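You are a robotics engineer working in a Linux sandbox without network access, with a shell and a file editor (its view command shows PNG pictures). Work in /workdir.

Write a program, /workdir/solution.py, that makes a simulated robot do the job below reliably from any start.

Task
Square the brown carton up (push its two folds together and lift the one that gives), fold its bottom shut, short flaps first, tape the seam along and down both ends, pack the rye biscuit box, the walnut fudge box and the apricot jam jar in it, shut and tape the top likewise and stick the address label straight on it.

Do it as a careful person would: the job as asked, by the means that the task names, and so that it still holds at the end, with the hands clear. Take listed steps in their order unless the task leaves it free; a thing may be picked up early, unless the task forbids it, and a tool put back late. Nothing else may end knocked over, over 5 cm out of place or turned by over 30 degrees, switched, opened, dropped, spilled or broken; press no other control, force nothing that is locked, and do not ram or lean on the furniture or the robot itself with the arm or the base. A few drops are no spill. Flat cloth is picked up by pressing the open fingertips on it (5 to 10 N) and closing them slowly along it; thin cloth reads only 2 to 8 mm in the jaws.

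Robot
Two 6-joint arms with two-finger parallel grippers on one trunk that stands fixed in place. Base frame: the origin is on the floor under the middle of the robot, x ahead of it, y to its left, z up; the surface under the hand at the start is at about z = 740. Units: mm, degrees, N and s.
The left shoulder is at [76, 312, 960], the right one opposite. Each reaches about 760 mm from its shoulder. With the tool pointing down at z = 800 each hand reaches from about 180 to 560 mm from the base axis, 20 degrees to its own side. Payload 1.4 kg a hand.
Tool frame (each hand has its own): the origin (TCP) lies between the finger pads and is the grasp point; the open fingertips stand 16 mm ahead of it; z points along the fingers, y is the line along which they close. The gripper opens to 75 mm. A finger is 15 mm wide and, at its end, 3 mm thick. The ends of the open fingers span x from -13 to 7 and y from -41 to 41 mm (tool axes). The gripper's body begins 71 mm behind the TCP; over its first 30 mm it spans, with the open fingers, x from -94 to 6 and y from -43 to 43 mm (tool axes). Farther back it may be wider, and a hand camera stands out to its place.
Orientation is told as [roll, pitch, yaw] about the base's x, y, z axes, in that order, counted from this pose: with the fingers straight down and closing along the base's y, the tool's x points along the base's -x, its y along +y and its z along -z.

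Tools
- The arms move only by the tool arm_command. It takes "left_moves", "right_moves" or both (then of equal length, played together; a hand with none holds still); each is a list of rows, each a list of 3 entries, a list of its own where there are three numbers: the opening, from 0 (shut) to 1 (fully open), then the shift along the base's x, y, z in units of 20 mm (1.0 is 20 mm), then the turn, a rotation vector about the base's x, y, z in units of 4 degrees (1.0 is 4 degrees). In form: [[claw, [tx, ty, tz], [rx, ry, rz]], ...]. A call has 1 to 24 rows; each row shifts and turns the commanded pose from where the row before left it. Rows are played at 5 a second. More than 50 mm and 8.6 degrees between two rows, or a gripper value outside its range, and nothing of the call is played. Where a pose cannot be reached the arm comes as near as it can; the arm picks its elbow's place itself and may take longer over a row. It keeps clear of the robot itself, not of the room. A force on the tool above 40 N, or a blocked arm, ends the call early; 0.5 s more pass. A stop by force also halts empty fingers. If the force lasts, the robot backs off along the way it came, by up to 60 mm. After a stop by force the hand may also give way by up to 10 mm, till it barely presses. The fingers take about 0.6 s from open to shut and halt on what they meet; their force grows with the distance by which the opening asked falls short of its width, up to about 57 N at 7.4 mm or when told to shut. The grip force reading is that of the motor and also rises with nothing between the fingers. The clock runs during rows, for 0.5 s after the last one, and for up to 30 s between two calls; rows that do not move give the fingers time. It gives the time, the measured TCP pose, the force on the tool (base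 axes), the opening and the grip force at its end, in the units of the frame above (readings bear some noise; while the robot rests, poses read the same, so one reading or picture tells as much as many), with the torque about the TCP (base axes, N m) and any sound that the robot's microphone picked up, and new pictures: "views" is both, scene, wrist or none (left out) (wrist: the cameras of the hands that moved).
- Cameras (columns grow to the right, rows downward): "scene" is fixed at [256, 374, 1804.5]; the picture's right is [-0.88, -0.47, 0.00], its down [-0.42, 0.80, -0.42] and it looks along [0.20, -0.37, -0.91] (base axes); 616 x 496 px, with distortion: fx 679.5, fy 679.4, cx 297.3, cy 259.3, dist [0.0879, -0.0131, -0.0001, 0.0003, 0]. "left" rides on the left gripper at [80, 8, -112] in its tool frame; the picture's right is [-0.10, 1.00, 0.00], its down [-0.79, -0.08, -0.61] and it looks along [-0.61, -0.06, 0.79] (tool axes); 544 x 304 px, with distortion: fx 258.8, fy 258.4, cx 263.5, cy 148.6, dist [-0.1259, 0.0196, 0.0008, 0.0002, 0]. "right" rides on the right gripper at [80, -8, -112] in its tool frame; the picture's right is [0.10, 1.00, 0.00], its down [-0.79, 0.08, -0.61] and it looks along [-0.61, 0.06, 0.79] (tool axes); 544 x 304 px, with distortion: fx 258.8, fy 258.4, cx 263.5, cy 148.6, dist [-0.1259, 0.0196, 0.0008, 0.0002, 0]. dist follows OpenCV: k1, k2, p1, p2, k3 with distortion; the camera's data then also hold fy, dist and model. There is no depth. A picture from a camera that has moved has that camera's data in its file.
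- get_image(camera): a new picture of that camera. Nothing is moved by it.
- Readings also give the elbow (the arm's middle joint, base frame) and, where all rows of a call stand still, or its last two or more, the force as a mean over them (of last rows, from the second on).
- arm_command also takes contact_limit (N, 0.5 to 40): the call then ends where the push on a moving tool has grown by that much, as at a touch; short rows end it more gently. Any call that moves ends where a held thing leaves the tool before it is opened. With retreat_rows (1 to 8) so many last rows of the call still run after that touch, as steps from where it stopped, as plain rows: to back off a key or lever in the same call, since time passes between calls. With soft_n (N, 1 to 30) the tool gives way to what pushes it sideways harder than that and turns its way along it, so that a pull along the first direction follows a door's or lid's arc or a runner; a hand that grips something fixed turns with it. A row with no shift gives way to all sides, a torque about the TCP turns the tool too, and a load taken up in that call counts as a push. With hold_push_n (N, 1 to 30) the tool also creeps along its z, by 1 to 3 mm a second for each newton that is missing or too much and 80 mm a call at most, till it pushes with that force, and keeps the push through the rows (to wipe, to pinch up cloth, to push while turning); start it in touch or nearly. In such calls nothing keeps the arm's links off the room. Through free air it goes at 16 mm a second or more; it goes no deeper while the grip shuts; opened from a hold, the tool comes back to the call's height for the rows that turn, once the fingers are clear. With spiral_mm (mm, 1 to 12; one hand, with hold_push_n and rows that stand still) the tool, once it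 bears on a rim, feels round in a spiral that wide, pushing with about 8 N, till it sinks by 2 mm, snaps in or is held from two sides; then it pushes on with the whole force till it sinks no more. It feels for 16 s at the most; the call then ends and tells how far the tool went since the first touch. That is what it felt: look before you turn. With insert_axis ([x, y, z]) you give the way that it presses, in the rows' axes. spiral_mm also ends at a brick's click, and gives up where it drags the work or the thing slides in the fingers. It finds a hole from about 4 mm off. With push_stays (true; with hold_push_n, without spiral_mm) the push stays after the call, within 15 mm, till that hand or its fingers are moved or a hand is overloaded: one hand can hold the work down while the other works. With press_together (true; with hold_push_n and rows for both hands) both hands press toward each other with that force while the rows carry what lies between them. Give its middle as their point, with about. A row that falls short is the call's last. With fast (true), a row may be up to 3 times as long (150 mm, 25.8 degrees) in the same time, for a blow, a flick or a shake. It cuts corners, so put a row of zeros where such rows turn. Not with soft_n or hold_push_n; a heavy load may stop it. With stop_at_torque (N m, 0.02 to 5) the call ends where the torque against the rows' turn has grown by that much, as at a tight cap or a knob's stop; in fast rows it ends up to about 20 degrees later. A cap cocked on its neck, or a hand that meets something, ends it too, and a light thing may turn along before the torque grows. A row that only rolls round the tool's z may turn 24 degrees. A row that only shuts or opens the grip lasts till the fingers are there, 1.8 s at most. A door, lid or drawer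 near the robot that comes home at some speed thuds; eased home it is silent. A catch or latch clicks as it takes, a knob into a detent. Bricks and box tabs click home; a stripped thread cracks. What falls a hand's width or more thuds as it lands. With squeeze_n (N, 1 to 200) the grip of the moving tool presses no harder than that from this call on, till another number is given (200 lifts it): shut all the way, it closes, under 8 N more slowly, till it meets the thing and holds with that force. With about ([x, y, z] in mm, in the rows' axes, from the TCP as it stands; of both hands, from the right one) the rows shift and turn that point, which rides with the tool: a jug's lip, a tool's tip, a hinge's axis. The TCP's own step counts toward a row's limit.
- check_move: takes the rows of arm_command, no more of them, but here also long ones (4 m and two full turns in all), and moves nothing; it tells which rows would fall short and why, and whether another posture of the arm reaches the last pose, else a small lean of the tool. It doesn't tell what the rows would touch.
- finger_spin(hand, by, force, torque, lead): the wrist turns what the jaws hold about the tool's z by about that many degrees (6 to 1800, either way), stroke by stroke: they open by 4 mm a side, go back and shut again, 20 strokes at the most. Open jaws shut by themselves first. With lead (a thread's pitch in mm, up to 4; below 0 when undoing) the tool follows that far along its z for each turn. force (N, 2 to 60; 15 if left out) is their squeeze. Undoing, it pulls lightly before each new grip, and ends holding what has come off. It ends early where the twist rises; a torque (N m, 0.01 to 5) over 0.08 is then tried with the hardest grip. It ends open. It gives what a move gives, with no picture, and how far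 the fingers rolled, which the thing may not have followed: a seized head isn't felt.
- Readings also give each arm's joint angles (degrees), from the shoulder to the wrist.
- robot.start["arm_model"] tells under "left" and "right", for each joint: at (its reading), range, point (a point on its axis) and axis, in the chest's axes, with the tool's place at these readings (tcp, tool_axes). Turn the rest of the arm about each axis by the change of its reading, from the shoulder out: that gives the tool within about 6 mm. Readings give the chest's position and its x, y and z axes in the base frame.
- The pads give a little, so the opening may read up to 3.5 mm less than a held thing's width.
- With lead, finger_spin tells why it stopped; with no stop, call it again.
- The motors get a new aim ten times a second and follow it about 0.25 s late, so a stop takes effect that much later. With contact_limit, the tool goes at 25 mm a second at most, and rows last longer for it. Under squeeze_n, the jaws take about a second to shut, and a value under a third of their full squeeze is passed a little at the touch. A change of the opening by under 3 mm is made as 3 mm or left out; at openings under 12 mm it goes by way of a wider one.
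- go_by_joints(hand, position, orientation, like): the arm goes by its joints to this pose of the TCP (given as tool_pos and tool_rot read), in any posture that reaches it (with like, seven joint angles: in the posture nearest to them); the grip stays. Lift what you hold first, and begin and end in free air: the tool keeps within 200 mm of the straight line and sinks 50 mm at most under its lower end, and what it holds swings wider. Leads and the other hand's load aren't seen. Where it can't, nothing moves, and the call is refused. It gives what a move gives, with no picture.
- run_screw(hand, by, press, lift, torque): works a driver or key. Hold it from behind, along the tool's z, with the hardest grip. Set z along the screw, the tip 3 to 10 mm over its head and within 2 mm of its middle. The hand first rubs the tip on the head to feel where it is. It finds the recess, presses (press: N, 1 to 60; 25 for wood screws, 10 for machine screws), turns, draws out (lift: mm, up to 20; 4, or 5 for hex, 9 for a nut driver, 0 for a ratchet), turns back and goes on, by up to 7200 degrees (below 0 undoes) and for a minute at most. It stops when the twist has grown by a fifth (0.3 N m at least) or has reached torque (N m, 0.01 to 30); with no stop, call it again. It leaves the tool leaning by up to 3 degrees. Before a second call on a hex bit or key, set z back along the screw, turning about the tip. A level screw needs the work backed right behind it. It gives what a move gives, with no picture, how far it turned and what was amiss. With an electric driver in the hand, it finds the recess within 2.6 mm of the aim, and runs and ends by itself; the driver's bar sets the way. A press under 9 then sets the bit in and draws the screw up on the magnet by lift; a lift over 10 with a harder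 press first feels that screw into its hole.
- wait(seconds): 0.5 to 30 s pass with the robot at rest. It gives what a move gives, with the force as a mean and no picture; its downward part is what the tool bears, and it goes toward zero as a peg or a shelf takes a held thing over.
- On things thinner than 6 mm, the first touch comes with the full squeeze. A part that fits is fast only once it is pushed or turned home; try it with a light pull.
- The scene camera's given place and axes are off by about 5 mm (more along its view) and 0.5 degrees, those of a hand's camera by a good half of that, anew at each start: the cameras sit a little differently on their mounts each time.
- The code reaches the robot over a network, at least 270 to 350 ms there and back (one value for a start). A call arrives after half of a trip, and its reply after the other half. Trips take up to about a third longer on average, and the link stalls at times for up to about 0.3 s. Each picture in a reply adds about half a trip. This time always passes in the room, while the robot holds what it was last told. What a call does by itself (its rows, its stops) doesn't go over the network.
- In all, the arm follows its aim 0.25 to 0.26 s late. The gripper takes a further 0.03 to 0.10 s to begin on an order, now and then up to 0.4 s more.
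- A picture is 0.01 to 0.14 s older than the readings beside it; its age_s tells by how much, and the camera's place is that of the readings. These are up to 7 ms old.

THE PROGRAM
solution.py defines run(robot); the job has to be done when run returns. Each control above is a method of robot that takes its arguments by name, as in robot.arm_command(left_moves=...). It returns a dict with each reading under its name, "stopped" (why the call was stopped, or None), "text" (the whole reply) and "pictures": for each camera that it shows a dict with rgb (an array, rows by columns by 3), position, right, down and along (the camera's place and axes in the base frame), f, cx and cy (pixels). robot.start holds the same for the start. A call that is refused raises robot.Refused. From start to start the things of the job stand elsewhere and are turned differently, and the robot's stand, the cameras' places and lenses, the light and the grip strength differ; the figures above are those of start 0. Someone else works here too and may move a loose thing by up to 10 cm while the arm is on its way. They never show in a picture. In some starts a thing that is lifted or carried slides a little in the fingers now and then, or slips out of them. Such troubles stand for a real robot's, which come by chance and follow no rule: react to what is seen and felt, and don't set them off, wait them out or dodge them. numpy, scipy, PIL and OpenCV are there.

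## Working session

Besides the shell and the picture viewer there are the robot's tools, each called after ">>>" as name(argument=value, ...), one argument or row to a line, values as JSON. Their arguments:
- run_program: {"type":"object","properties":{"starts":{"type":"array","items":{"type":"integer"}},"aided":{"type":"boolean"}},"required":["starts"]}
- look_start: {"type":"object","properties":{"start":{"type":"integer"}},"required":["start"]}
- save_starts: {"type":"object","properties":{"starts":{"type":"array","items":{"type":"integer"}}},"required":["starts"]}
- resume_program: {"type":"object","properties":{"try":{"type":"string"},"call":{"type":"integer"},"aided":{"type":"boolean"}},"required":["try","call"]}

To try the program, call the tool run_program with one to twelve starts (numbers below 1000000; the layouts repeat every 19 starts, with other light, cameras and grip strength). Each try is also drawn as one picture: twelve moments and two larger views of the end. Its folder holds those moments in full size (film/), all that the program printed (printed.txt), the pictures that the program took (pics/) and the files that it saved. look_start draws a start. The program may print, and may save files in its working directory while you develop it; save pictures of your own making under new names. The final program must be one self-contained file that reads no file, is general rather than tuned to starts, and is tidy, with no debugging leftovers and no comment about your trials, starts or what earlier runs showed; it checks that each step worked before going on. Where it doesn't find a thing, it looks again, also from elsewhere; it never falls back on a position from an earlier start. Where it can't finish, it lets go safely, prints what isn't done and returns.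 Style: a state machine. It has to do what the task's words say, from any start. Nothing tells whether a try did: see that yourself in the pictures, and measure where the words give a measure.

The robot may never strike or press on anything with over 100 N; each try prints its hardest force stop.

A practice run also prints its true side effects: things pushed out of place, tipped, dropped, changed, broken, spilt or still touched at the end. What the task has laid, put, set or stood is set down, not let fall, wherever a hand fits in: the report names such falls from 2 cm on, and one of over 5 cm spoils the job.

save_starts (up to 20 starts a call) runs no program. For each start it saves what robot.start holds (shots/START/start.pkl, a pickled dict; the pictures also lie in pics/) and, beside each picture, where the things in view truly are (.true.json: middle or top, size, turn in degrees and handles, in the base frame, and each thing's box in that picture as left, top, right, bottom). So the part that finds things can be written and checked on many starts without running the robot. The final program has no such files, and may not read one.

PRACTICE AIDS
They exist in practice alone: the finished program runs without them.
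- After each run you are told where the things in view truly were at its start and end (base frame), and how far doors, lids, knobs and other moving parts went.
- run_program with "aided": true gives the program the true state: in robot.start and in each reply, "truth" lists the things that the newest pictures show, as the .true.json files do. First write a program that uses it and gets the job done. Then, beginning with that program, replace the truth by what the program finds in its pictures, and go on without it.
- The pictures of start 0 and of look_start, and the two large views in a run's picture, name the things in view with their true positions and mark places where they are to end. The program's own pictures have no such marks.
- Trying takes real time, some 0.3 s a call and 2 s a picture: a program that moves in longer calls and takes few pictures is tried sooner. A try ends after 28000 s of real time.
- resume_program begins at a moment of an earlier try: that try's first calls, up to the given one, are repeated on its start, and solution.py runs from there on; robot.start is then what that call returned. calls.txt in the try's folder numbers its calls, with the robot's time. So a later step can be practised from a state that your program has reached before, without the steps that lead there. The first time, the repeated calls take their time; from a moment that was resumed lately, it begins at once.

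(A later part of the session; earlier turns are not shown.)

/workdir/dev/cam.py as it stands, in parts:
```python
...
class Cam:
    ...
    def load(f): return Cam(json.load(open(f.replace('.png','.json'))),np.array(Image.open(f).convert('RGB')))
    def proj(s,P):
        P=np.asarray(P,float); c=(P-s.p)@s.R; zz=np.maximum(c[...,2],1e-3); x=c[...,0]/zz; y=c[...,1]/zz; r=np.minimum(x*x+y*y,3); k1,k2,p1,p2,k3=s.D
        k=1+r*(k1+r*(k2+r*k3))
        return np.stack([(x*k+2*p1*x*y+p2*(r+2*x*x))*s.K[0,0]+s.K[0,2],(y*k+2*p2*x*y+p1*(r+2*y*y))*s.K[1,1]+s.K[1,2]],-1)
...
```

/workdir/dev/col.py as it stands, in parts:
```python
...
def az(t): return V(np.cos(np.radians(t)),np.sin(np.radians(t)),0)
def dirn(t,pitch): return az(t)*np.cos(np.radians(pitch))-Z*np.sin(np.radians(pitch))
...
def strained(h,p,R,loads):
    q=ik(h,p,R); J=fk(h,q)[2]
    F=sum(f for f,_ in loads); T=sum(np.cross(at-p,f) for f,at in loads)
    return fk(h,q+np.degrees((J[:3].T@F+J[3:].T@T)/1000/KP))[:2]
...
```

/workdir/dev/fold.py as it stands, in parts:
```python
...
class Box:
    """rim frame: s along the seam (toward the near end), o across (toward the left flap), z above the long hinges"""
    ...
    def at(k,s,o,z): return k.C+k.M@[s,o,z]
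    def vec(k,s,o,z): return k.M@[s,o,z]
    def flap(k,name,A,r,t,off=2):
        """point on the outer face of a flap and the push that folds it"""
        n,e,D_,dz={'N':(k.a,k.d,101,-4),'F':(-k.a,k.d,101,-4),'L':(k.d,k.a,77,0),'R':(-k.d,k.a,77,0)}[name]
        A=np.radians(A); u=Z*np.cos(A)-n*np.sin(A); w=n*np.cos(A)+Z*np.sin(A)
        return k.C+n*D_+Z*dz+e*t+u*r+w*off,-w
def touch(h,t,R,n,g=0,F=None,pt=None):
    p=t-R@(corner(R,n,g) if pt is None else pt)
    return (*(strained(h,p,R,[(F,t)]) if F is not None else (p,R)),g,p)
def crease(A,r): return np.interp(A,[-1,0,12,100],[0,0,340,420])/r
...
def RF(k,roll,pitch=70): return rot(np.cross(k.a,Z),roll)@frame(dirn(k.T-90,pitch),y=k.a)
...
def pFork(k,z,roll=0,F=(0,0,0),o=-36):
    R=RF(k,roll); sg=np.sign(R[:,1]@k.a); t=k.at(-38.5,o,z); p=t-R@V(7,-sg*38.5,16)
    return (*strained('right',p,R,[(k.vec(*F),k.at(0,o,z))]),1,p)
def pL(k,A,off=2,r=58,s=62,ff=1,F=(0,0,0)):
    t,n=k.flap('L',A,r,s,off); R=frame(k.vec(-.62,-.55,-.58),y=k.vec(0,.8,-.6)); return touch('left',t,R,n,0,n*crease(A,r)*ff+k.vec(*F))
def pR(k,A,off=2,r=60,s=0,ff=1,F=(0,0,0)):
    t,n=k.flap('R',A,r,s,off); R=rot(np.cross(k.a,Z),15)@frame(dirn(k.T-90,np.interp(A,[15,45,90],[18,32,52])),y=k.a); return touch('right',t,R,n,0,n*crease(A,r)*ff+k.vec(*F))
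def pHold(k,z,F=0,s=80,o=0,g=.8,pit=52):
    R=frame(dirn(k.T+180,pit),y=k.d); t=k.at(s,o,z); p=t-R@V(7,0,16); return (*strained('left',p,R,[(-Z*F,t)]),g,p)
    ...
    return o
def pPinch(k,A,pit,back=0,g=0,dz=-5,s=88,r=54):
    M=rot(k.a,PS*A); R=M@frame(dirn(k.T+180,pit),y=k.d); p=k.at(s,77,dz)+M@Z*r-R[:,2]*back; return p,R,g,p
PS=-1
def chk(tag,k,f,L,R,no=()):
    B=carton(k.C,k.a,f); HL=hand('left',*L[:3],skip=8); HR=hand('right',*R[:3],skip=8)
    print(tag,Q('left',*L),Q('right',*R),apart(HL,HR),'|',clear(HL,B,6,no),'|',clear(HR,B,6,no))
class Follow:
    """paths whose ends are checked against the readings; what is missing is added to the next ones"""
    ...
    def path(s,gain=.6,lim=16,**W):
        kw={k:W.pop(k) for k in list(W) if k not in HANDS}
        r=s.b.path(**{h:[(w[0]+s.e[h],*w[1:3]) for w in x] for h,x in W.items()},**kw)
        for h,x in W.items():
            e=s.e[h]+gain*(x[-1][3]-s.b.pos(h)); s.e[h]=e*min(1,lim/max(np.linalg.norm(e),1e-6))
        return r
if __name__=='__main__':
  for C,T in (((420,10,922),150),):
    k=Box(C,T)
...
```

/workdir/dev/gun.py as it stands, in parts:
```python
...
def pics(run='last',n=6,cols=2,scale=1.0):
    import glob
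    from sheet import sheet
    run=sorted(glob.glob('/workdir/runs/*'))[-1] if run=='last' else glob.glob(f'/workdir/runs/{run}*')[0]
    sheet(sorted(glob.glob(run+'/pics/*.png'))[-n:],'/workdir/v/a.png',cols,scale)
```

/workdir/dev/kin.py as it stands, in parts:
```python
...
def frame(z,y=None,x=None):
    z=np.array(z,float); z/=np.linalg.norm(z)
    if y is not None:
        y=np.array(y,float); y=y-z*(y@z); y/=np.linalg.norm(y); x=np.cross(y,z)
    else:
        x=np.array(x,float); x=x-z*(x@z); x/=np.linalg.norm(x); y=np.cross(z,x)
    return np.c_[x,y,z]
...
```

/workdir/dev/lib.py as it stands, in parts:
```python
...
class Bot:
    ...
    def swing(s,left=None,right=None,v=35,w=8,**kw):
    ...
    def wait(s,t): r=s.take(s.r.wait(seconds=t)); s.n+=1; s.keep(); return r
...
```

```bash
cd /workdir; for r in 048 053 ; do echo "#### $r"; tail -n +3 runs/${r}_start7/solution.py; cat runs/${r}_start7/printed.txt | cut -c1-200; done; cat runs/078_start7/printed.txt | cut -c1-200
```

```text
#### 048
def run(robot):
    b=Bot(robot); b.verb=200
    b.img(); b.angles(); C,a,th=box(b); d=rot(Z,-90)@a; T=np.degrees(np.arctan2(a[1],a[0])); print(C,T,th)
    RB=frame(dirn(T-90,72),y=a); B=lambda z,o=0:tip(C-d*(32+o)+Z*z,RB,1)
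    def P(A,back=0,g=0,pit=18,dz=0):
        H=C+77*d; M=rot(np.cross(Z,-d),A); R=M@frame(dirn(T+180,pit),y=d); return H+a*(92+back)+M@Z*54+Z*dz,R,g
    b.swing(left=P(0,50,.6),right=tip(C-d*30+Z*100,frame(dirn(T-90,60),y=a),1)); b.img('left')
    b.go(left=P(0,0,.6),right=B(40),v=12); b.img('left'); b.jaw('left',0); b.show(); b.img(); b.angles()
    b.go(right=B(-10),v=8); b.show(); b.img(); b.angles()
    for a0,a1 in ((0,15),(15,30),(30,42)):
        b.path(left=[P(x,dz=-6) for x in np.arange(a0,a1+1,3)],v=10); b.show(a1); b.img(); b.angles()
    b.path(right=[B(40),tip(C-d*50+Z*100,frame(dirn(T-90,60),y=a),1)],v=15); b.img(); b.angles()
    for a0,a1 in ((42,57),(57,72)):
        b.path(left=[P(x,dz=-6) for x in np.arange(a0,a1+1,3)],v=10); b.show(a1); b.img(); b.angles()
     bbf=2 bw=90 fbf=-7 ftf=-3 lbf=68 lw=90 rbf=72 rw=90 (371,-97,869,-32,90)
[411.8 -32.9 922. ] 148.0 89.5
[6]  |l (374,82,974) e(0,1,-2) F(-1,0,0) g3 |r (390,-64,979) e(-2,0,2) F(-1,-2,0) g75
     bbf=4 btf=6 bw=91 fbf=-7 ftf=-3 lbf=68 ltf=1 lw=89 rbf=72 rtf=-1 rw=89 (368,-89,869,-35,90)
[8]  |l (374,82,974) e(0,1,-2) F(-2,-1,1) g3 |r (390,-65,930) e(-2,-1,3) F(0,0,4) g75
     bbf=4 btf=6 bw=91 fbf=-7 ftf=-3 lbf=97 ltf=1 lw=89 rbf=96 rtf=-1 rw=89 (368,-89,869,-35,90)
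[10] 15 |l (369,69,970) e(2,0,2) F(1,1,3) g3 |r (391,-66,929) e(-2,-2,2) F(-3,-2,2) g75
     bbf=19 btf=6 bw=93 fbf=-7 ftf=-2 lbf=98 ltf=1 lw=87 rbf=97 rtf=-1 rw=87 (367,-90,869,-35,90)
[12] 30 |l (362,58,966) e(2,0,3) F(0,0,3) g3 |r (391,-68,929) e(-1,-3,2) F(-3,-1,1) g75
     bbf=34 bw=93 fbf=-7 ftf=-1 lbf=99 ltf=1 lw=87 rbf=97 rtf=-1 rw=87 (367,-92,870,-34,90)
[14] 42 |l (357,53,959) e(1,2,3) F(-1,4,1) g3 |r (391,-68,929) e(-1,-4,2) F(-2,-2,2) g75
     bbf=46 bw=93 fbf=-7 ftf=-1 lbf=99 ltf=1 lw=87 rbf=97 rtf=-1 rw=87 (367,-93,870,-34,90)
     bbf=46 bw=93 fbf=-7 ftf=-1 lbf=84 ltf=1 lw=87 rbf=89 rtf=-1 rw=87 (367,-94,869,-34,89)
[18] 57 |l (353,43,952) e(2,0,6) F(0,2,4) g3 |r (379,-83,1035) e(-2,-1,-1) F(2,2,1) g75
     bbf=59 bw=93 fbf=-7 ftf=-1 lbf=86 ltf=1 lw=87 rbf=89 rtf=-1 rw=87 (368,-100,869,-35,88)
[20] 72 |l (348,38,940) e(1,1,7) F(0,0,4) g3 |r (379,-83,1035) e(-2,-1,-1) F(2,2,1) g75
     bbf=75 bw=93 fbf=-7 ftf=-0 lbf=88 ltf=1 lw=87 rbf=89 rtf=-1 rw=87 (367,-102,869,-34,88)
#### 053
def run(robot):
    b=Bot(robot); b.verb=200; b.grip['right']=1; S=Trim(b)
    C=V(411.8,-32.9,922); T=148; a=az(T); d=rot(Z,-90)@a
    def P(sg,A,back=0,g=0,pit=18,dz=0,r=54):
        M=rot(np.cross(Z,-d*sg),A); R=M@frame(dirn(T+180,pit),y=d); return C+77*d*sg+a*92+M@Z*r+Z*dz-R[:,2]*back,R,g
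    def K(A,off=3,r=60):
        R=frame(dirn(T-90,np.interp(A,[0,30,90],[30,38,45])),y=a); return tip(arc(C-77*d+a*0,-d,A,r,off),R,0)
    def L(A,off=3,r=58,ln=20,g=0):
        R=rot(np.cross(Z,d),ln)@frame(dirn(T+180,76),y=d); return tip(arc(C+77*d+a*25,d,A,r,off),R,g)
    for A in (35,90): print(Q('left',*L(A)),Q('right',*K(A)),apart(hand('left',*L(A)),hand('right',*K(A))))
    b.path(left=[P(1,x,dz=-4) for x in (72,55,40)],right=[tip(C-d*110+Z*110,K(0)[1],0),tip(C-d*115+Z*80,K(0)[1],0),K(0,30)],v=20); b.jaw('left',.3); b.go(left=P(1,40,45,.3),v=20)
    C,a,d,T=where(b); C[2]=922
    b.go(left=(b.cmd['left'][0]+Z*60,None,0)); b.swing(left=L(30,35)); S.path(left=[L(35,12)],right=[K(0,12)],v=10); S.path(left=[L(38)],right=[K(0)],v=8); where(b)
    S.path(left=[L(x) for x in (50,60,70)],right=[K(0)],v=8); b.show(); where(b)
    S.path(left=[L(80),L(92,-6)],right=[K(0)],v=8); b.show(); where(b)
    for A in (8,16,30,45,65,94):
        S.path(left=[L(92,-6)],right=[K(A)],v=6); b.show(A); where(b)
(30,38,54,74,70,3)m14 (26,-5,121,18,66,-21)m54 body/finger:73
(34,36,67,61,71,7)m27 (30,6,116,16,71,-20)m59 body/finger:8
     bbf=39 btf=5 bw=92 fbf=-7 ftf=-0 lbf=83 ltf=1 lw=88 rbf=88 rw=88 (360,-95,869,-35,90)
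     bbf=41 btf=5 bw=93 fbf=-3 ftf=-0 lbf=83 ltf=1 lw=87 rbf=88 rw=87 (360,-94,870,-35,90)
[10]  |l (401,8,954) e(2,2,-6) F(6,1,6) g0 |r (352,-112,987) e(-2,-1,-3) F(-3,-3,-1) g0
     bbf=76 btf=6 bw=93 fbf=-1 ftf=-0 lbf=88 ltf=1 lw=87 rbf=89 rw=87 (360,-95,869,-35,90)
[12]  |l (393,-2,939) e(-2,-2,10) F(1,6,24) g0 |r (352,-112,987) e(-2,-2,-3) F(-4,-2,0) g0
     bbf=90 btf=-2 bw=93 fbf=10 ftf=7 lbf=90 ltf=1 lw=87 rbf=90 rtf=-1 (354,-103,868,-35,90)
[14] 8 |l (395,-1,939) e(-3,-4,11) F(1,7,23) g0 |r (356,-107,985) e(-3,-4,-5) F(-5,-4,-2) g0
     bbf=90 btf=-1 bw=93 fbf=14 ftf=6 lbf=90 ltf=1 lw=87 rbf=90 rtf=-1 (355,-102,869,-35,90)
[16] 16 |l (396,2,938) e(-3,-4,10) F(1,7,24) g0 |r (361,-100,983) e(-4,-6,-6) F(-5,-6,0) g0
     bbf=90 btf=1 bw=93 fbf=20 ftf=4 lbf=90 ltf=1 lw=87 rbf=90 rtf=-1 (356,-100,869,-35,90)
[18] 30 |l (397,2,939) e(-3,-4,10) F(1,7,24) g0 |r (370,-88,979) e(-5,-8,-6) F(-4,-6,2) g0
     bbf=90 btf=1 bw=93 fbf=35 ftf=4 lbf=90 ltf=1 lw=87 rbf=90 rtf=-1 (357,-100,869,-35,90)
[20] 45 |l (397,2,939) e(-3,-4,10) F(1,8,24) g0 |r (377,-77,970) e(-6,-10,-7) F(-4,-7,3) g0
     bbf=90 btf=2 bw=93 fbf=52 ftf=3 lbf=90 ltf=1 lw=87 rbf=90 rtf=-1 (357,-99,869,-35,90)
[22] 65 |l (396,2,939) e(-3,-4,10) F(1,7,23) g0 |r (388,-60,959) e(-3,-5,-2) F(-3,-4,3) g0
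     bbf=90 btf=1 bw=93 fbf=74 ftf=4 lbf=90 ltf=1 lw=87 rbf=90 (356,-100,869,-35,90)
[24] 94 |l (394,-2,939) e(-6,-8,11) F(1,6,23) g0 |r (398,-47,941) e(5,5,9) F(-2,-1,4) g0
     bbf=90 btf=-2 bw=93 fbf=89 ftf=7 lbf=90 ltf=1 lw=87 rbf=90 (354,-104,868,-35,90)
4 pre (150,-9,53)F(0,0,2) (-90,-11,84)F(1,-1,1) box (0,0,0) 0.0 N-1 F-1 L-15 R-11
7 (14, 14) (106,-8,48)F(8,0,4) (-52,-12,78)F(-6,1,1) box (-2,-1,0) -1.0 N17 F19 L-15 R-11
9 (30, 30) (90,-7,51)F(8,0,0) (-39,-10,72)F(-2,-3,1) box (-2,-1,0) -1.0 N32 F35 L-15 R-11
  [10] hands 19 apart in row 3/4
11 (50, 40) (70,-5,45)F(9,-1,3) (-29,-13,69)F(-1,-3,2) box (-3,0,0) -1.0 N56 F46 L-15 R-11
  [12] hands 19 apart in row 0/10
13 (97, 62) (58,13,8)F(-2,0,2) (-18,-25,56)F(-2,0,4) box (-3,0,0) -1.0 N108 F65 L-15 R-11
15 (97, 90) (59,14,6)F(-2,-1,3) (-15,-30,23)F(1,-2,3) box (-3,0,0) -1.0 N110 F96 L-15 R-11
17 fork (77,16,1)F(1,-1,1) (-8,-33,18)F(-5,4,4) box (-3,0,0) -1.0 N132 F95 L-15 R-11
19 fork2 (92,15,37)F(-2,0,-1) (-1,-37,1)F(-1,0,4) box (-3,0,0) -1.0 N104 F102 L-15 R-11
21 preL (65,128,63)F(3,-3,0) (-1,-38,1)F(0,0,2) box (-3,0,0) -1.0 N104 F102 L-15 R-11
25 L12 (69,74,68)F(-2,5,-2) (0,-38,1)F(-1,-3,3) box (0,-4,0) 1.0 N105 F103 L8 R-11
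28 L40 (70,54,51)F(-2,5,0) (1,-43,1)F(0,0,3) box (5,-16,0) 8.0 N105 F103 L11 R-11
31 L70 (69,40,26)F(1,4,2) (2,-48,-1)F(-1,-1,3) box (7,-31,0) 15.0 N106 F104 L4 R-11
```

```bash
cd /workdir/dev; cat > t.py <<'E'
from fold import *
for C,T,pit in (((431,18,848),145,30),((410,20,848),153,30),((410,20,922),153,22)):
    k=Box(C,T); print(C,T)
    for A in (-12,20,42): chk(f'P{A}',k,(97,97,A,-10),pPinch(k,A,pit),pFork(k,-8))
    for A,B,s in ((60,0,50),(60,45,50),(60,90,50),(60,90,20),(72,0,50),(72,90,30)): chk(f'P{A},{B},{s}',k,(90,90,A,B),pPinch(k,A,pit),pR(k,B,s=s,ff=0))
E
python3 t.py
```

```text
(431, 18, 848) 145
P-12 (15,1,145,-24,66,0)m30 (39,36,85,40,85,-15)m48 finger/finger:58 | finger-fL:-1 | 
P20 (35,-1,151,-31,100,-17)m24 (39,36,85,40,85,-15)m48 finger/finger:16 | finger-fL:-0 | 
P42 (48,10,153,-46,121,-32)m22 (39,36,85,40,85,-15)m48 finger/finger:17 | finger-fL:1 | 
P60,0,50 (55,25,152,-67,135,-49)m21 (33,3,156,-50,65,7)m19 finger/finger:38 | finger-fL:0 finger-fR:0 body-fR:2 | 
P60,45,50 (55,25,152,-67,135,-49)m21 (36,10,131,-17,66,2)m44 finger/finger:25 | finger-fR:-1 finger-fL:0 | 
P60,90,50 (55,25,152,-67,135,-49)m21 (38,26,106,14,68,-4)m66 finger/body:17 | finger-fL:0 | 
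P60,90,20 (55,25,152,-67,135,-49)m21 (34,28,102,16,66,-8)m64 finger/body:43 | finger-fL:0 | 
P72,0,50 (58,39,150,-85,141,-63)m3 (33,3,156,-50,65,7)m19 finger/finger:37 | finger-fR:-2 finger-fL:-0 body-fR:2 finger-fN:4 | 
P72,90,30 (58,39,150,-85,141,-63)m3 (36,27,103,15,67,-7)m65 finger/body:37 | finger-fL:-0 finger-fN:4 finger-fR:5 finger-wN:6 | 
(410, 20, 848) 153
P-12 (21,-9,155,-26,79,8)m20 (40,33,89,39,82,-22)m49 finger/finger:58 | finger-fL:-1 | 
P20 (45,-5,153,-27,115,-8)m22 (40,33,89,39,82,-22)m49 finger/finger:16 | finger-fL:-0 | 
P42 (57,8,151,-37,136,-22)m24 (40,33,89,39,82,-22)m49 finger/finger:17 | finger-fL:1 | 
P60,0,50 (63,24,149,-53,149,-38)m26 (29,1,157,-46,53,2)m18 finger/finger:38 | finger-fL:0 finger-fR:0 body-fR:2 | 
P60,45,50 (63,24,149,-53,149,-38)m26 (35,8,132,-13,59,-4)m43 finger/finger:25 | finger-fR:-1 finger-fL:0 | 
P60,90,50 (63,24,149,-53,149,-38)m26 (39,24,108,16,64,-11)m62 finger/body:17 | finger-fL:0 | 
P60,90,20 (63,24,149,-53,149,-38)m26 (35,27,103,19,62,-15)m60 finger/body:43 | finger-fL:0 | 
P72,0,50 (65,36,147,-71,155,-54)m17 (29,1,157,-46,53,2)m18 finger/finger:37 | finger-fR:-2 finger-fL:-0 body-fR:2 finger-fN:4 | 
P72,90,30 (65,36,147,-71,155,-54)m17 (36,26,105,18,63,-14)m61 finger/body:37 | finger-fL:-0 finger-fN:4 finger-fR:5 finger-wN:6 | 
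(410, 20, 922) 153
P-12 (22,-23,151,-16,81,9)m24 (40,30,77,54,82,-22)m34 finger/finger:60 | finger-fL:-1 | 
P20 (45,-20,151,-18,114,-12)m24 (40,30,77,54,82,-22)m34 finger/finger:24 | finger-fL:-0 | 
P42 (56,-9,152,-31,132,-29)m23 (40,30,77,54,82,-22)m34 finger/finger:23 | finger-fL:1 | 
P60,0,50 (62,5,153,-50,143,-47)m22 (29,-15,147,-21,53,2)m28 finger/finger:51 | finger-fL:0 | 
P60,45,50 (62,5,153,-50,143,-47)m22 (35,0,122,5,59,-4)m53 finger/finger:35 | finger-fR:-0 finger-fL:0 | 
P60,90,50 (62,5,153,-50,143,-47)m22 (39,18,98,32,64,-11)m56 finger/finger:24 | finger-fL:0 | 
P60,90,20 (62,5,153,-50,143,-47)m22 (35,22,93,35,62,-15)m53 finger/finger:53 | finger-fL:0 | 
P72,0,50 (64,17,154,-68,148,-63)m20 (29,-15,147,-21,53,2)m28 finger/finger:50 | finger-fL:-0 finger-fN:4 finger-fR:4 finger-wN:5 | 
P72,90,30 (64,17,154,-68,148,-63)m20 (36,20,95,34,63,-14)m54 finger/finger:43 | finger-fL:-0 finger-fN:4 finger-wN:5 | 
```

```bash
cd /workdir; python3 - <<'E'
s=open('dev/fold.py').read()
s=s.replace("""def pPinch(k,A,pit,back=0,g=0,dz=-5,s=88,r=54):
    M=rot(k.a,PS*A); R=M@frame(dirn(k.T+180,pit),y=k.d); p=k.at(s,77,dz)+M@Z*r-R[:,2]*back; return p,R,g,p""","""def pPinch(k,A,pit,back=0,g=0,dz=-3,s=88,r=54,F=0):
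    M=rot(k.a,PS*A); R=M@frame(dirn(k.T+180,pit),y=k.d); p=k.at(s,77,dz)+M@Z*r-R[:,2]*back; return (*strained('left',p,R,[(-k.d*F,p)]),g,p)""")
s=s.replace("if __name__=='__main__':\n  for C,T in","""class Dev:
    def __init__(s,b,end='top'): s.b=b; s.end=end; s.k=s.see()
    def see(s):
        b=s.b; b.img(); t=b.T['brown carton']
        if s.end=='top': return Box(V(*t['centre'][:2],848)+76*az(t['yaw']-90),t['yaw'])
        C,a,th=box(b); return Box((*C[:2],922),np.degrees(np.arctan2(a[1],a[0])))
    def rep(s,tag,lim=28):
        b=s.b; k=s.k; n=s.see(); N=zip('NFLR',('right','left','back','front') if s.end=='top' else ('left','right','back','front'))
        print(b.n,tag,*[I((b.pos(h)-k.C)@k.M)+'F'+I(b.F(h)@k.M) for h in HANDS],'box',I((n.C-k.C)@k.M),'%.0f'%(n.T-k.T),*[f"{c}{b.T[f'{x} {s.end} flap']['now']:.0f}" for c,x in N if f'{x} {s.end} flap' in b.fresh])
        if np.linalg.norm(n.C-k.C)>lim: raise SystemExit
if __name__=='__main__':\n  for C,T in""")
open('dev/fold.py','w').write(s)
E
cat > solution.py <<'E'
import sys; sys.path.insert(0,'/workdir/dev')
from fold import *
def run(robot):
    b=Bot(robot); b.verb=200; E=Dev(b); k=E.k; rep=E.rep; pit=30; S=Follow(b)
    P=lambda A,**kw:pPinch(k,A,pit,**kw)
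    b.path(left=[(k.at(150,40,70),None,.6),P(-8,back=55,g=.6)],v=20); rep('pre')
    S.path(left=[P(-8,g=.6,dz=0)],v=10); b.jaw('left',0); rep('pinched'); print(b.gap('left'))
    for W in ((0,10,20),(30,40,46)):
        S.path(left=[P(A) for A in W],v=8,w=4); rep('L%d'%W[-1])
    R=pR(k,-12,25,s=45); b.path(right=[pFork(k,40),(k.at(0,-70,115),RF(k,0,55)),(k.at(25,-150,110),pR(k,60)[1],0),R],v=20); rep('preR')
    S.path(right=[pR(k,-12,0,s=45)],v=6)
    for W in ((0,12),(25,40),(55,70),(88,)):
        S.path(left=[P(46,F=crease(A,60)*np.cos(np.radians(A))) for A in W],right=[pR(k,A,0,s=np.interp(A,[50,90],[45,25]),ff=np.interp(A,[50,90],[1,.5])) for A in W],v=8); rep('R%d'%W[-1])
    b.go(right=pR(k,90,0,s=25,F=(0,0,-6)),v=6); rep('press')
    b.path(left=[P(A) for A in (55,62,70)],v=8,w=4); rep('L70')
    b.path(left=[P(A) for A in (55,42)],v=8,w=4); b.jaw('left',.3); b.go(left=P(42,back=50,g=.3),v=20); rep('released')
    b.path(left=[(b.cmd['left'][0]+Z*30,None,.8),pHold(k,80,o=15,s=90),pHold(k,60,o=10)],v=15); rep('prehold')
    b.path(left=[pHold(k,30,6,o=5),pHold(k,2,18)],v=8); rep('hold')
    b.by('right',Z*90-k.d*40); b.swing(right=(V(330,-400,960),D,1)); rep('held'); b.img('left'); b.wait(.5)
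E
```

```text
(no output)
```

>>> resume_program(
  try="078_start7",
  call=369,
  aided=true,
)

```text
start 7: the program ran to its end; ended at 644 s after 21 calls; force stops 0; side effects: parcel back top is still touched; parcel front top is still touched; picture: runs/079_start7/film.png
truly, at the start (base frame, mm): brown carton middle [359.0, 25.0, 742.0], turned -90.0 degrees; rye biscuit box middle [400.0, 240.0, 760.0], turned -90.0 degrees; brown carton inside top [312.0, 25.0, 818.0], turned -90.0 degrees; walnut fudge box middle [305.0, 212.0, 758.0], turned -80.0 degrees; apricot jam jar middle [495.0, 230.0, 765.0], turned -90.0 degrees; address label middle [485.0, -320.0, 815.0], turned -90.0 degrees; brown carton back wall middle [359.0, -125.0, 751.0], turned to 178.0 degrees (shut 90.0, open 0.0); brown carton back bottom flap middle [268.0, -125.0, 751.0], turned to 0.0 degrees (shut 90.0, open 0.0); brown carton back top flap middle [451.0, -125.0, 751.0], turned to 0.0 degrees (shut 90.0, open 0.0); brown carton front bottom flap middle [268.0, 25.0, 742.0], turned to 0.0 degrees (shut 90.0, open 0.0); brown carton left wall middle [359.0, 50.0, 748.0], turned to 2.0 degrees (shut 90.0, open 0.0); brown carton left bottom flap middle [272.0, 50.0, 748.0], turned to 0.0 degrees (shut 90.0, open 0.0); brown carton left top flap middle [447.0, 50.0, 748.0], turned to 0.0 degrees (shut 90.0, open 0.0); brown carton front top flap middle [451.0, 25.0, 742.0], turned to 0.0 degrees (shut 90.0, open 0.0); label feeder middle [515.0, -320.0, 777.0], turned -90.0 degrees; red tape gun middle [386.0, -455.0, 769.0], turned 0.0 degrees
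truly, at the end (base frame, mm): brown carton middle [411.0, -21.0, 795.0], turned 149.0 degrees; rye biscuit box middle [449.0, 92.0, 768.0], turned 146.0 degrees; brown carton inside top [450.0, 46.0, 748.0], turned 149.0 degrees; walnut fudge box middle [418.0, 29.0, 765.0], turned 147.0 degrees; apricot jam jar middle [502.0, 15.0, 772.0], turned -108.0 degrees; address label middle [485.0, -320.0, 815.0], turned -90.0 degrees; brown carton front top flap middle [416.0, -12.0, 884.0], turned to 16.5 degrees (shut 90.0, open 0.0); brown carton right top flap middle [396.0, 76.0, 847.0], turned to 85.7 degrees (shut 90.0, open 0.0); brown carton back top flap middle [478.0, 84.0, 873.0], turned to 50.2 degrees (shut 90.0, open 0.0); brown carton right wall middle [364.0, 96.0, 795.0], turned to 91.6 degrees (shut 90.0, open 0.0); brown carton back wall middle [493.0, 110.0, 795.0], turned to 88.4 degrees (shut 90.0, open 0.0); brown carton front bottom flap middle [430.0, 12.0, 742.0], turned to 89.8 degrees (shut 90.0, open 0.0); brown carton left top flap middle [507.0, 13.0, 845.0], turned to 88.3 degrees (shut 90.0, open 0.0); brown carton back bottom flap middle [473.0, 77.0, 742.0], turned to 89.9 degrees (shut 90.0, open 0.0); brown carton left bottom flap middle [507.0, 13.0, 746.0], turned to 89.7 degrees (shut 90.0, open 0.0); brown carton left wall middle [540.0, -7.0, 795.0], turned to 91.6 degrees (shut 90.0, open 0.0)
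truly, parts that move: brown carton back wall turns from 90 (shut) to 0 (open) degrees: 178 at the start, 87.6 to 178 on the way, 88.4 at the end; brown carton back bottom flap turns from 90 (shut) to 0 (open) degrees: 0 at the start, 0 to 89.9 on the way, 89.9 at the end; brown carton back top flap turns from 90 (shut) to 0 (open) degrees: 0 at the start, -14.6 to 52 on the way, 50.2 at the end; brown carton front bottom flap turns from 90 (shut) to 0 (open) degrees: 0 at the start, 0 to 89.8 on the way, 89.8 at the end; brown carton left wall turns from 90 (shut) to 0 (open) degrees: 2 at the start, 2 to 92.4 on the way, 91.6 at the end; brown carton left bottom flap turns from 90 (shut) to 0 (open) degrees: 0 at the start, 0 to 89.7 on the way, 89.7 at the end; brown carton left top flap turns from 90 (shut) to 0 (open) degrees: 0 at the start, -1.4 to 103.1 on the way, 88.3 at the end; brown carton front top flap turns from 90 (shut) to 0 (open) degrees: 0 at the start, -11.2 to 17.6 on the way, 16.5 at the end
3 pre (136,87,80)F(2,-1,0) (1,-37,1)F(-1,0,3) box (0,0,0) 0 N104 F102 L-15 R-11
6 pinched (86,82,56)F(-3,0,2) (3,-38,1)F(0,-1,3) box (3,1,0) -2 N104 F103 L-6 R-11
2.9
8 L20 (86,57,53)F(2,-1,1) (3,-39,1)F(1,1,3) box (2,1,0) -3 N104 F103 L22 R-11
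10 L46 (87,40,38)F(2,2,4) (2,-39,1)F(0,0,3) box (-1,1,0) -4 N104 F103 L48 R-11
12 preR (87,40,38)F(1,2,2) (48,-143,44)F(-1,0,1) box (-1,1,0) -4 N85 F89 L49 R-11
15 R12 (86,37,36)F(3,6,3) (54,-90,46)F(0,-6,1) box (-1,1,0) -4 N85 F89 L50 R1
17 R40 (89,44,36)F(-1,8,4) (52,-69,42)F(2,-15,4) box (-2,12,0) -2 N86 F88 L50 R18
19 R70 (95,49,35)F(-2,10,3) (44,-66,20)F(3,-18,4) box (2,24,0) 2 N86 F88 L52 R10
21 R88 (96,52,36)F(6,17,5) (38,-57,18)F(4,-23,23) box (1,33,0) 5 N86 F88 L50 R16
```

```bash
cd /workdir; cat > dev/z.py <<'E'
import sys,glob,cv2,numpy as np
from cam import *
# zoomed crops of the last scene pictures round a point
run=sorted(glob.glob('/workdir/runs/*_start*'))[-1] if sys.argv[1]=='last' else glob.glob(f'/workdir/runs/{sys.argv[1]}*')[0]
idx=eval('np.s_[%s]'%sys.argv[2]); P=np.array(eval(sys.argv[3]),float); w=int(sys.argv[4]) if len(sys.argv)>4 else 110; cols=int(sys.argv[5]) if len(sys.argv)>5 else 3
F=sorted(glob.glob(run+'/pics/*scene.png'))[idx]; T=[]
for f in F:
    c=Cam.load(f); u,v=c.proj(P); k=200/w
    im=cv2.warpAffine(c.rgb,np.array([[k,0,200-k*u],[0,k,200-k*v]]),(400,400),flags=cv2.INTER_CUBIC); cv2.putText(im,f.split('/')[-1][:3],(4,14),0,.5,(255,255,0)); T.append(im)
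while len(T)%cols: T.append(T[0]*0)
Image.fromarray(np.vstack([np.hstack(T[i:i+cols]) for i in range(0,len(T),cols)])).save('/workdir/v/a.png')
E
cd dev; python3 z.py last -6: 400,20,880 130
```

```text
(no output)
```

View /workdir/v/a.png

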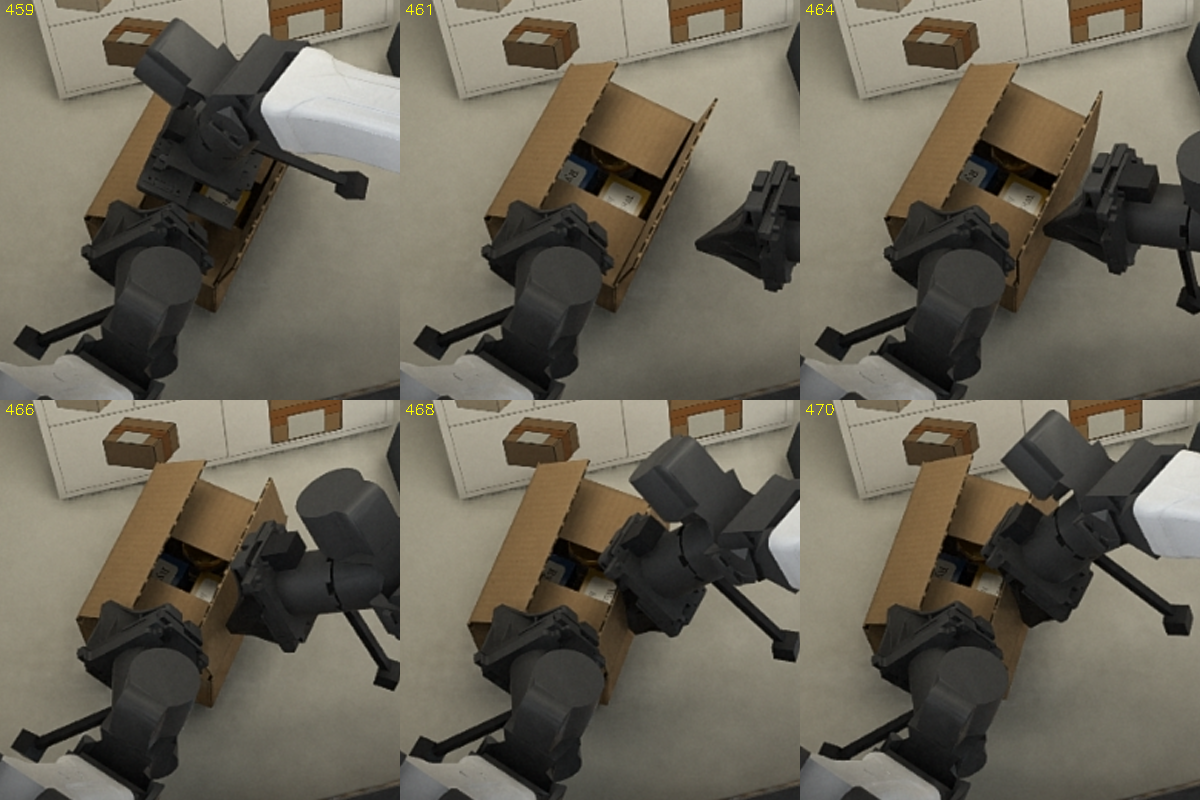

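```bash
cd /workdir; python3 - <<'E'
s=open('dev/fold.py').read()
s=s.replace("class Dev:","""def pL(k,A,off=2,r=60,s=66,ff=1,F=(0,0,0),pit=45):
    t,n=k.flap('L',A,r,s,off); R=rot(k.a,-10)@frame(dirn(k.T+180,pit),y=k.d); return touch('left',t,R,n,0,n*crease(A,r)*ff+k.vec(*F),V(7,0,16))
class Dev:""")
open('dev/fold.py','w').write(s)
E
cd dev; cat > t.py <<'E'
from fold import *
for C,T,pit in (((431,18,848),145,30),((410,20,922),153,22)):
    k=Box(C,T); print(C,T, pL(k,90)[1][:,2]@k.M*100)
    for A in (30,60,90): chk(f'L{A}',k,(90,90,A,-10),pL(k,A,ff=0),pR(k,-10,s=55,ff=0))
    for B,s in ((20,55),(45,55),(70,30),(90,5)): chk(f'R{B},{s}',k,(90,90,90,B),pL(k,90,ff=0),pR(k,B,s=s,ff=0))
    chk('hold',k,(90,90,90,90),pHold(k,2),pR(k,90,s=5,ff=0))
E
python3 t.py
```

```text
(431, 18, 848) 145 [-64.9  11.6 -75.2]
L30 (35,1,128,5,97,-7)m47 (32,2,158,-51,64,7)m17 body/finger:109 | finger-fL:-1 | finger-fR:5
L60 (39,4,131,0,100,-4)m44 (32,2,158,-51,64,7)m17 body/finger:80 | finger-fL:3 | finger-fR:5
L90 (41,8,134,-7,101,-3)m41 (32,2,158,-51,64,7)m17 body/finger:61 |  | finger-fR:5
R20,55 (41,8,134,-7,101,-3)m41 (36,6,150,-45,67,7)m25 body/finger:30 |  | 
R45,55 (41,8,134,-7,101,-3)m41 (37,9,131,-17,67,3)m44 body/finger:4 |  | 
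R70,30 (41,8,134,-7,101,-3)m41 (35,20,115,3,65,-4)m60 body/body:6 | finger-fR:5 | 
R90,5 (41,8,134,-7,101,-3)m41 (33,29,100,18,65,-10)m63 finger/body:24 |  | 
hold (38,8,129,5,92,3)m46 (33,29,100,18,65,-10)m63 finger/body:19 |  | 
(410, 20, 922) 153 [-65.4  12.1 -74.7]
L30 (41,-7,118,26,107,3)m57 (27,-16,149,-20,52,1)m26 body/finger:109 | finger-fL:-1 | finger-fR:5
L60 (45,-5,120,22,110,7)m55 (27,-16,149,-20,52,1)m26 body/finger:80 | finger-fL:3 | finger-fR:5
L90 (47,-2,125,15,111,8)m50 (27,-16,149,-20,52,1)m26 body/finger:61 |  | finger-fR:5
R20,55 (47,-2,125,15,111,8)m50 (33,-10,143,-19,56,2)m32 body/finger:30 |  | 
R45,55 (47,-2,125,15,111,8)m50 (36,-1,123,5,59,-3)m52 body/finger:4 |  | 
R70,30 (47,-2,125,15,111,8)m50 (35,12,105,22,60,-11)m58 body/body:6 | finger-fR:5 | 
R90,5 (47,-2,125,15,111,8)m50 (33,23,91,37,61,-17)m51 finger/body:24 |  | 
hold (45,-2,120,24,101,14)m55 (33,23,91,37,61,-17)m51 finger/body:19 |  | 
```

```bash
cd /workdir; sed -i "s/R=rot(k.a,-10)@frame(dirn(k.T+180,pit)/R=rot(k.a,PS*-14)@frame(dirn(k.T+180,pit)/" dev/fold.py; cd dev; sed -i 's/((20,55),(45,55),(70,30),(90,5))/((20,48),(45,35),(70,12),(90,0))/' t.py; python3 t.py | head -9
cd ..; cat > solution.py <<'E'
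import sys; sys.path.insert(0,'/workdir/dev')
from fold import *
def run(robot):
    b=Bot(robot); b.verb=200; E=Dev(b); k=E.k; rep=E.rep; pit=30; S=Follow(b)
    P=lambda A,**kw:pPinch(k,A,pit,**kw)
    sR=lambda A:np.interp(A,[20,45,70,90],[48,35,12,0])
    b.path(left=[(k.at(150,40,70),None,.6),P(-8,back=55,g=.6)],v=20)
    S.path(left=[P(-8,g=.6,dz=0)],v=10); b.jaw('left',0); print(b.gap('left'))
    for W in ((0,10,20),(30,40,46)):
        S.path(left=[P(A) for A in W],v=8,w=4)
    rep('L46')
    R=pR(k,-12,25,s=48); b.path(right=[pFork(k,40),(k.at(0,-70,115),RF(k,0,55)),(k.at(25,-150,110),pR(k,60)[1],0),R],v=20); rep('preR')
    b.path(left=[P(A) for A in (55,62,70)],v=8,w=4); rep('L70')
    b.path(left=[P(A) for A in (55,40)],v=8,w=4); b.jaw('left',.3); b.go(left=P(40,back=40,g=.3),v=20); rep('released')
    k=E.k=E.see(); S=Follow(b)
    L=pL(k,35,25,ff=0)
    b.path(left=[(k.at(130,60,90),L[1],0),(L[0]+k.a*30+Z*15,L[1],0)],v=20); S.path(left=[L],right=[pR(k,-10,15,s=48,ff=0)],v=12); rep('preL')
    S.path(left=[pL(k,38,0,ff=0)],right=[pR(k,-8,0,s=48,ff=0)],v=6); rep('touch')
    for W in ((50,60),(75,90)):
        S.path(left=[pL(k,A,0,ff=.7) for A in W],right=[pR(k,0,0,s=48,ff=0,F=(0,2,0))],v=8); rep('L%d'%W[-1])
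    b.go(left=pL(k,90,0,ff=0,F=(0,0,-20)),v=6); rep('anchor')
    for W in ((0,12),(25,40),(55,70),(88,)):
        b.go(left=pL(k,90,0,ff=0,F=(0,-3*np.cos(np.radians(W[-1])),-20))); S.path(right=[pR(k,A,0,s=sR(A),ff=np.interp(A,[50,90],[1,.5])) for A in W],v=8); rep('R%d'%W[-1])
    b.go(right=pR(k,90,0,s=0,F=(0,0,-6)),v=6); rep('press')
    b.path(left=[pL(k,80,0,ff=0),pHold(k,14,o=8,g=.4),pHold(k,12)],v=8); rep('prehold')
    b.path(left=[pHold(k,2,18)],v=6); rep('hold')
    b.by('right',Z*90-k.d*40); b.swing(right=(V(330,-400,960),D,1)); rep('held'); b.img('left'); b.wait(.5)
E
```

```text
(431, 18, 848) 145 [-65.1 -16.1 -74.2]
L30 (22,4,126,7,71,1)m49 (32,2,158,-51,64,7)m17 finger/finger:143 | finger-fL:2 | finger-fR:5
L60 (26,5,130,1,74,4)m45 (32,2,158,-51,64,7)m17 body/finger:121 |  | finger-fR:5
L90 (28,9,134,-7,75,5)m41 (32,2,158,-51,64,7)m17 body/finger:105 |  | finger-fR:5
R20,48 (28,9,134,-7,75,5)m41 (35,6,150,-45,66,7)m25 body/finger:79 |  | 
R45,35 (28,9,134,-7,75,5)m41 (34,11,130,-16,64,1)m45 body/finger:50 |  | 
R70,12 (28,9,134,-7,75,5)m41 (32,21,112,4,64,-6)m62 body/body:44 |  | 
R90,0 (28,9,134,-7,75,5)m41 (32,29,100,18,65,-10)m63 body/body:43 |  | 
hold (38,8,129,5,92,3)m46 (33,29,100,18,65,-10)m63 finger/body:19 |  | 
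```

>>> resume_program(
  try="078_start7",
  call=369,
  aided=true,
)

```text
start 7: the program ran to its end; ended at 687 s after 50 calls; force stops 0; side effects: parcel back top is still touched; parcel front top is still touched; picture: runs/080_start7/film.png
truly, at the start (base frame, mm): brown carton middle [359.0, 25.0, 742.0], turned -90.0 degrees; rye biscuit box middle [400.0, 240.0, 760.0], turned -90.0 degrees; brown carton inside top [312.0, 25.0, 818.0], turned -90.0 degrees; walnut fudge box middle [305.0, 212.0, 758.0], turned -80.0 degrees; apricot jam jar middle [495.0, 230.0, 765.0], turned -90.0 degrees; address label middle [485.0, -320.0, 815.0], turned -90.0 degrees; brown carton back wall middle [359.0, -125.0, 751.0], turned to 178.0 degrees (shut 90.0, open 0.0); brown carton back bottom flap middle [268.0, -125.0, 751.0], turned to 0.0 degrees (shut 90.0, open 0.0); brown carton back top flap middle [451.0, -125.0, 751.0], turned to 0.0 degrees (shut 90.0, open 0.0); brown carton front bottom flap middle [268.0, 25.0, 742.0], turned to 0.0 degrees (shut 90.0, open 0.0); brown carton left wall middle [359.0, 50.0, 748.0], turned to 2.0 degrees (shut 90.0, open 0.0); brown carton left bottom flap middle [272.0, 50.0, 748.0], turned to 0.0 degrees (shut 90.0, open 0.0); brown carton left top flap middle [447.0, 50.0, 748.0], turned to 0.0 degrees (shut 90.0, open 0.0); brown carton front top flap middle [451.0, 25.0, 742.0], turned to 0.0 degrees (shut 90.0, open 0.0); label feeder middle [515.0, -320.0, 777.0], turned -90.0 degrees; red tape gun middle [386.0, -455.0, 769.0], turned 0.0 degrees
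truly, at the end (base frame, mm): brown carton middle [384.0, -46.0, 795.0], turned 140.0 degrees; address label middle [485.0, -320.0, 815.0], turned -90.0 degrees; brown carton right top flap middle [386.0, 51.0, 844.0], turned to 90.0 degrees (shut 90.0, open 0.0); brown carton right wall middle [358.0, 76.0, 795.0], turned to 92.4 degrees (shut 90.0, open 0.0); brown carton back top flap middle [463.0, 38.0, 850.0], turned to 86.4 degrees (shut 90.0, open 0.0); brown carton front top flap middle [408.0, -17.0, 848.0], turned to 90.3 degrees (shut 90.0, open 0.0); brown carton back wall middle [487.0, 67.0, 795.0], turned to 87.6 degrees (shut 90.0, open 0.0); brown carton left top flap middle [485.0, -29.0, 844.0], turned to 90.0 degrees (shut 90.0, open 0.0); brown carton front bottom flap middle [408.0, -17.0, 742.0], turned to 90.0 degrees (shut 90.0, open 0.0); brown carton left wall middle [514.0, -55.0, 795.0], turned to 92.4 degrees (shut 90.0, open 0.0); red tape gun middle [421.0, -490.0, 769.0], turned 54.0 degrees; label feeder middle [515.0, -320.0, 777.0], turned -90.0 degrees; parcel leaflet middle [705.0, -70.0, 873.0], turned -90.0 degrees
truly, parts that move: brown carton back wall turns from 90 (shut) to 0 (open) degrees: 178 at the start, 87.6 to 178 on the way, 87.6 at the end; brown carton back bottom flap turns from 90 (shut) to 0 (open) degrees: 0 at the start, 0 to 90 on the way, 90 at the end; brown carton back top flap turns from 90 (shut) to 0 (open) degrees: 0 at the start, -14.6 to 90.3 on the way, 86.4 at the end; brown carton front bottom flap turns from 90 (shut) to 0 (open) degrees: 0 at the start, 0 to 90 on the way, 90 at the end; brown carton left wall turns from 90 (shut) to 0 (open) degrees: 2 at the start, 2 to 92.4 on the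 way, 92.4 at the end; brown carton left bottom flap turns from 90 (shut) to 0 (open) degrees: 0 at the start, 0 to 89.7 on the way, 89.7 at the end; brown carton left top flap turns from 90 (shut) to 0 (open) degrees: 0 at the start, 0 to 103.1 on the way, 90 at the end; brown carton front top flap turns from 90 (shut) to 0 (open) degrees: 0 at the start, -16.4 to 90.4 on the way, 90.3 at the end
2.9
7 L46 (87,40,38)F(2,2,3) (2,-40,1)F(0,1,3) box (-1,1,0) -4 N104 F103 L49 R-11
9 preR (87,40,38)F(1,2,3) (51,-143,43)F(-1,-1,2) box (-1,1,0) -4 N85 F89 L49 R-11
11 L70 (86,25,25)F(3,1,1) (52,-144,43)F(-1,0,1) box (-5,-3,0) -4 N87 F89 L69 R-16
15 released (120,28,56)F(-2,0,-1) (52,-144,42)F(0,0,1) box (-1,-3,0) -4 N82 F88 L34 R-11
19 preL (72,64,80)F(2,1,1) (52,-134,45)F(0,0,-1) box (0,0,0) 0 N82 F88 L34 R-11
21 touch (71,48,65)F(2,1,0) (48,-107,52)F(0,-2,0) box (0,0,0) 0 N82 F88 L36 R-11
23 L60 (74,26,46)F(0,2,5) (48,-99,51)F(0,-3,0) box (1,1,0) 0 N87 F89 L67 R-4
25 L90 (65,21,23)F(0,1,10) (48,-98,51)F(0,-2,-1) box (-2,1,0) 0 N90 F90 L90 R-4
27 anchor (70,18,17)F(0,0,19) (48,-98,51)F(1,-5,0) box (-2,1,0) 0 N90 F90 L90 R-4
30 R12 (72,11,16)F(-1,0,20) (53,-85,49)F(1,-7,2) box (-2,1,0) 0 N90 F90 L90 R12
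33 R40 (72,12,17)F(0,0,19) (45,-54,56)F(3,-9,5) box (-2,1,0) 0 N90 F90 L90 R41
36 R70 (71,14,17)F(-1,0,20) (19,-32,38)F(4,-6,4) box (-2,1,0) 0 N90 F90 L90 R70
39 R88 (71,16,17)F(2,1,21) (4,-25,21)F(3,-3,4) box (-2,1,0) 0 N90 F90 L90 R90
41 press (71,16,16)F(0,2,20) (8,-27,17)F(-1,-1,20) box (-2,1,0) 0 N90 F90 L90 R90
43 prehold (75,0,37)F(2,2,2) (8,-28,17)F(0,-2,19) box (-2,1,0) 0 N90 F90 L70 R90
45 hold (87,-1,18)F(3,0,21) (8,-27,17)F(0,-1,19) box (-2,1,0) 0 N90 F90 L86 R90
48 held (87,-1,18)F(3,1,21) (-184,-392,108)F(-1,2,0) box (-2,1,0) 0 N90 F90 L86 R90
```

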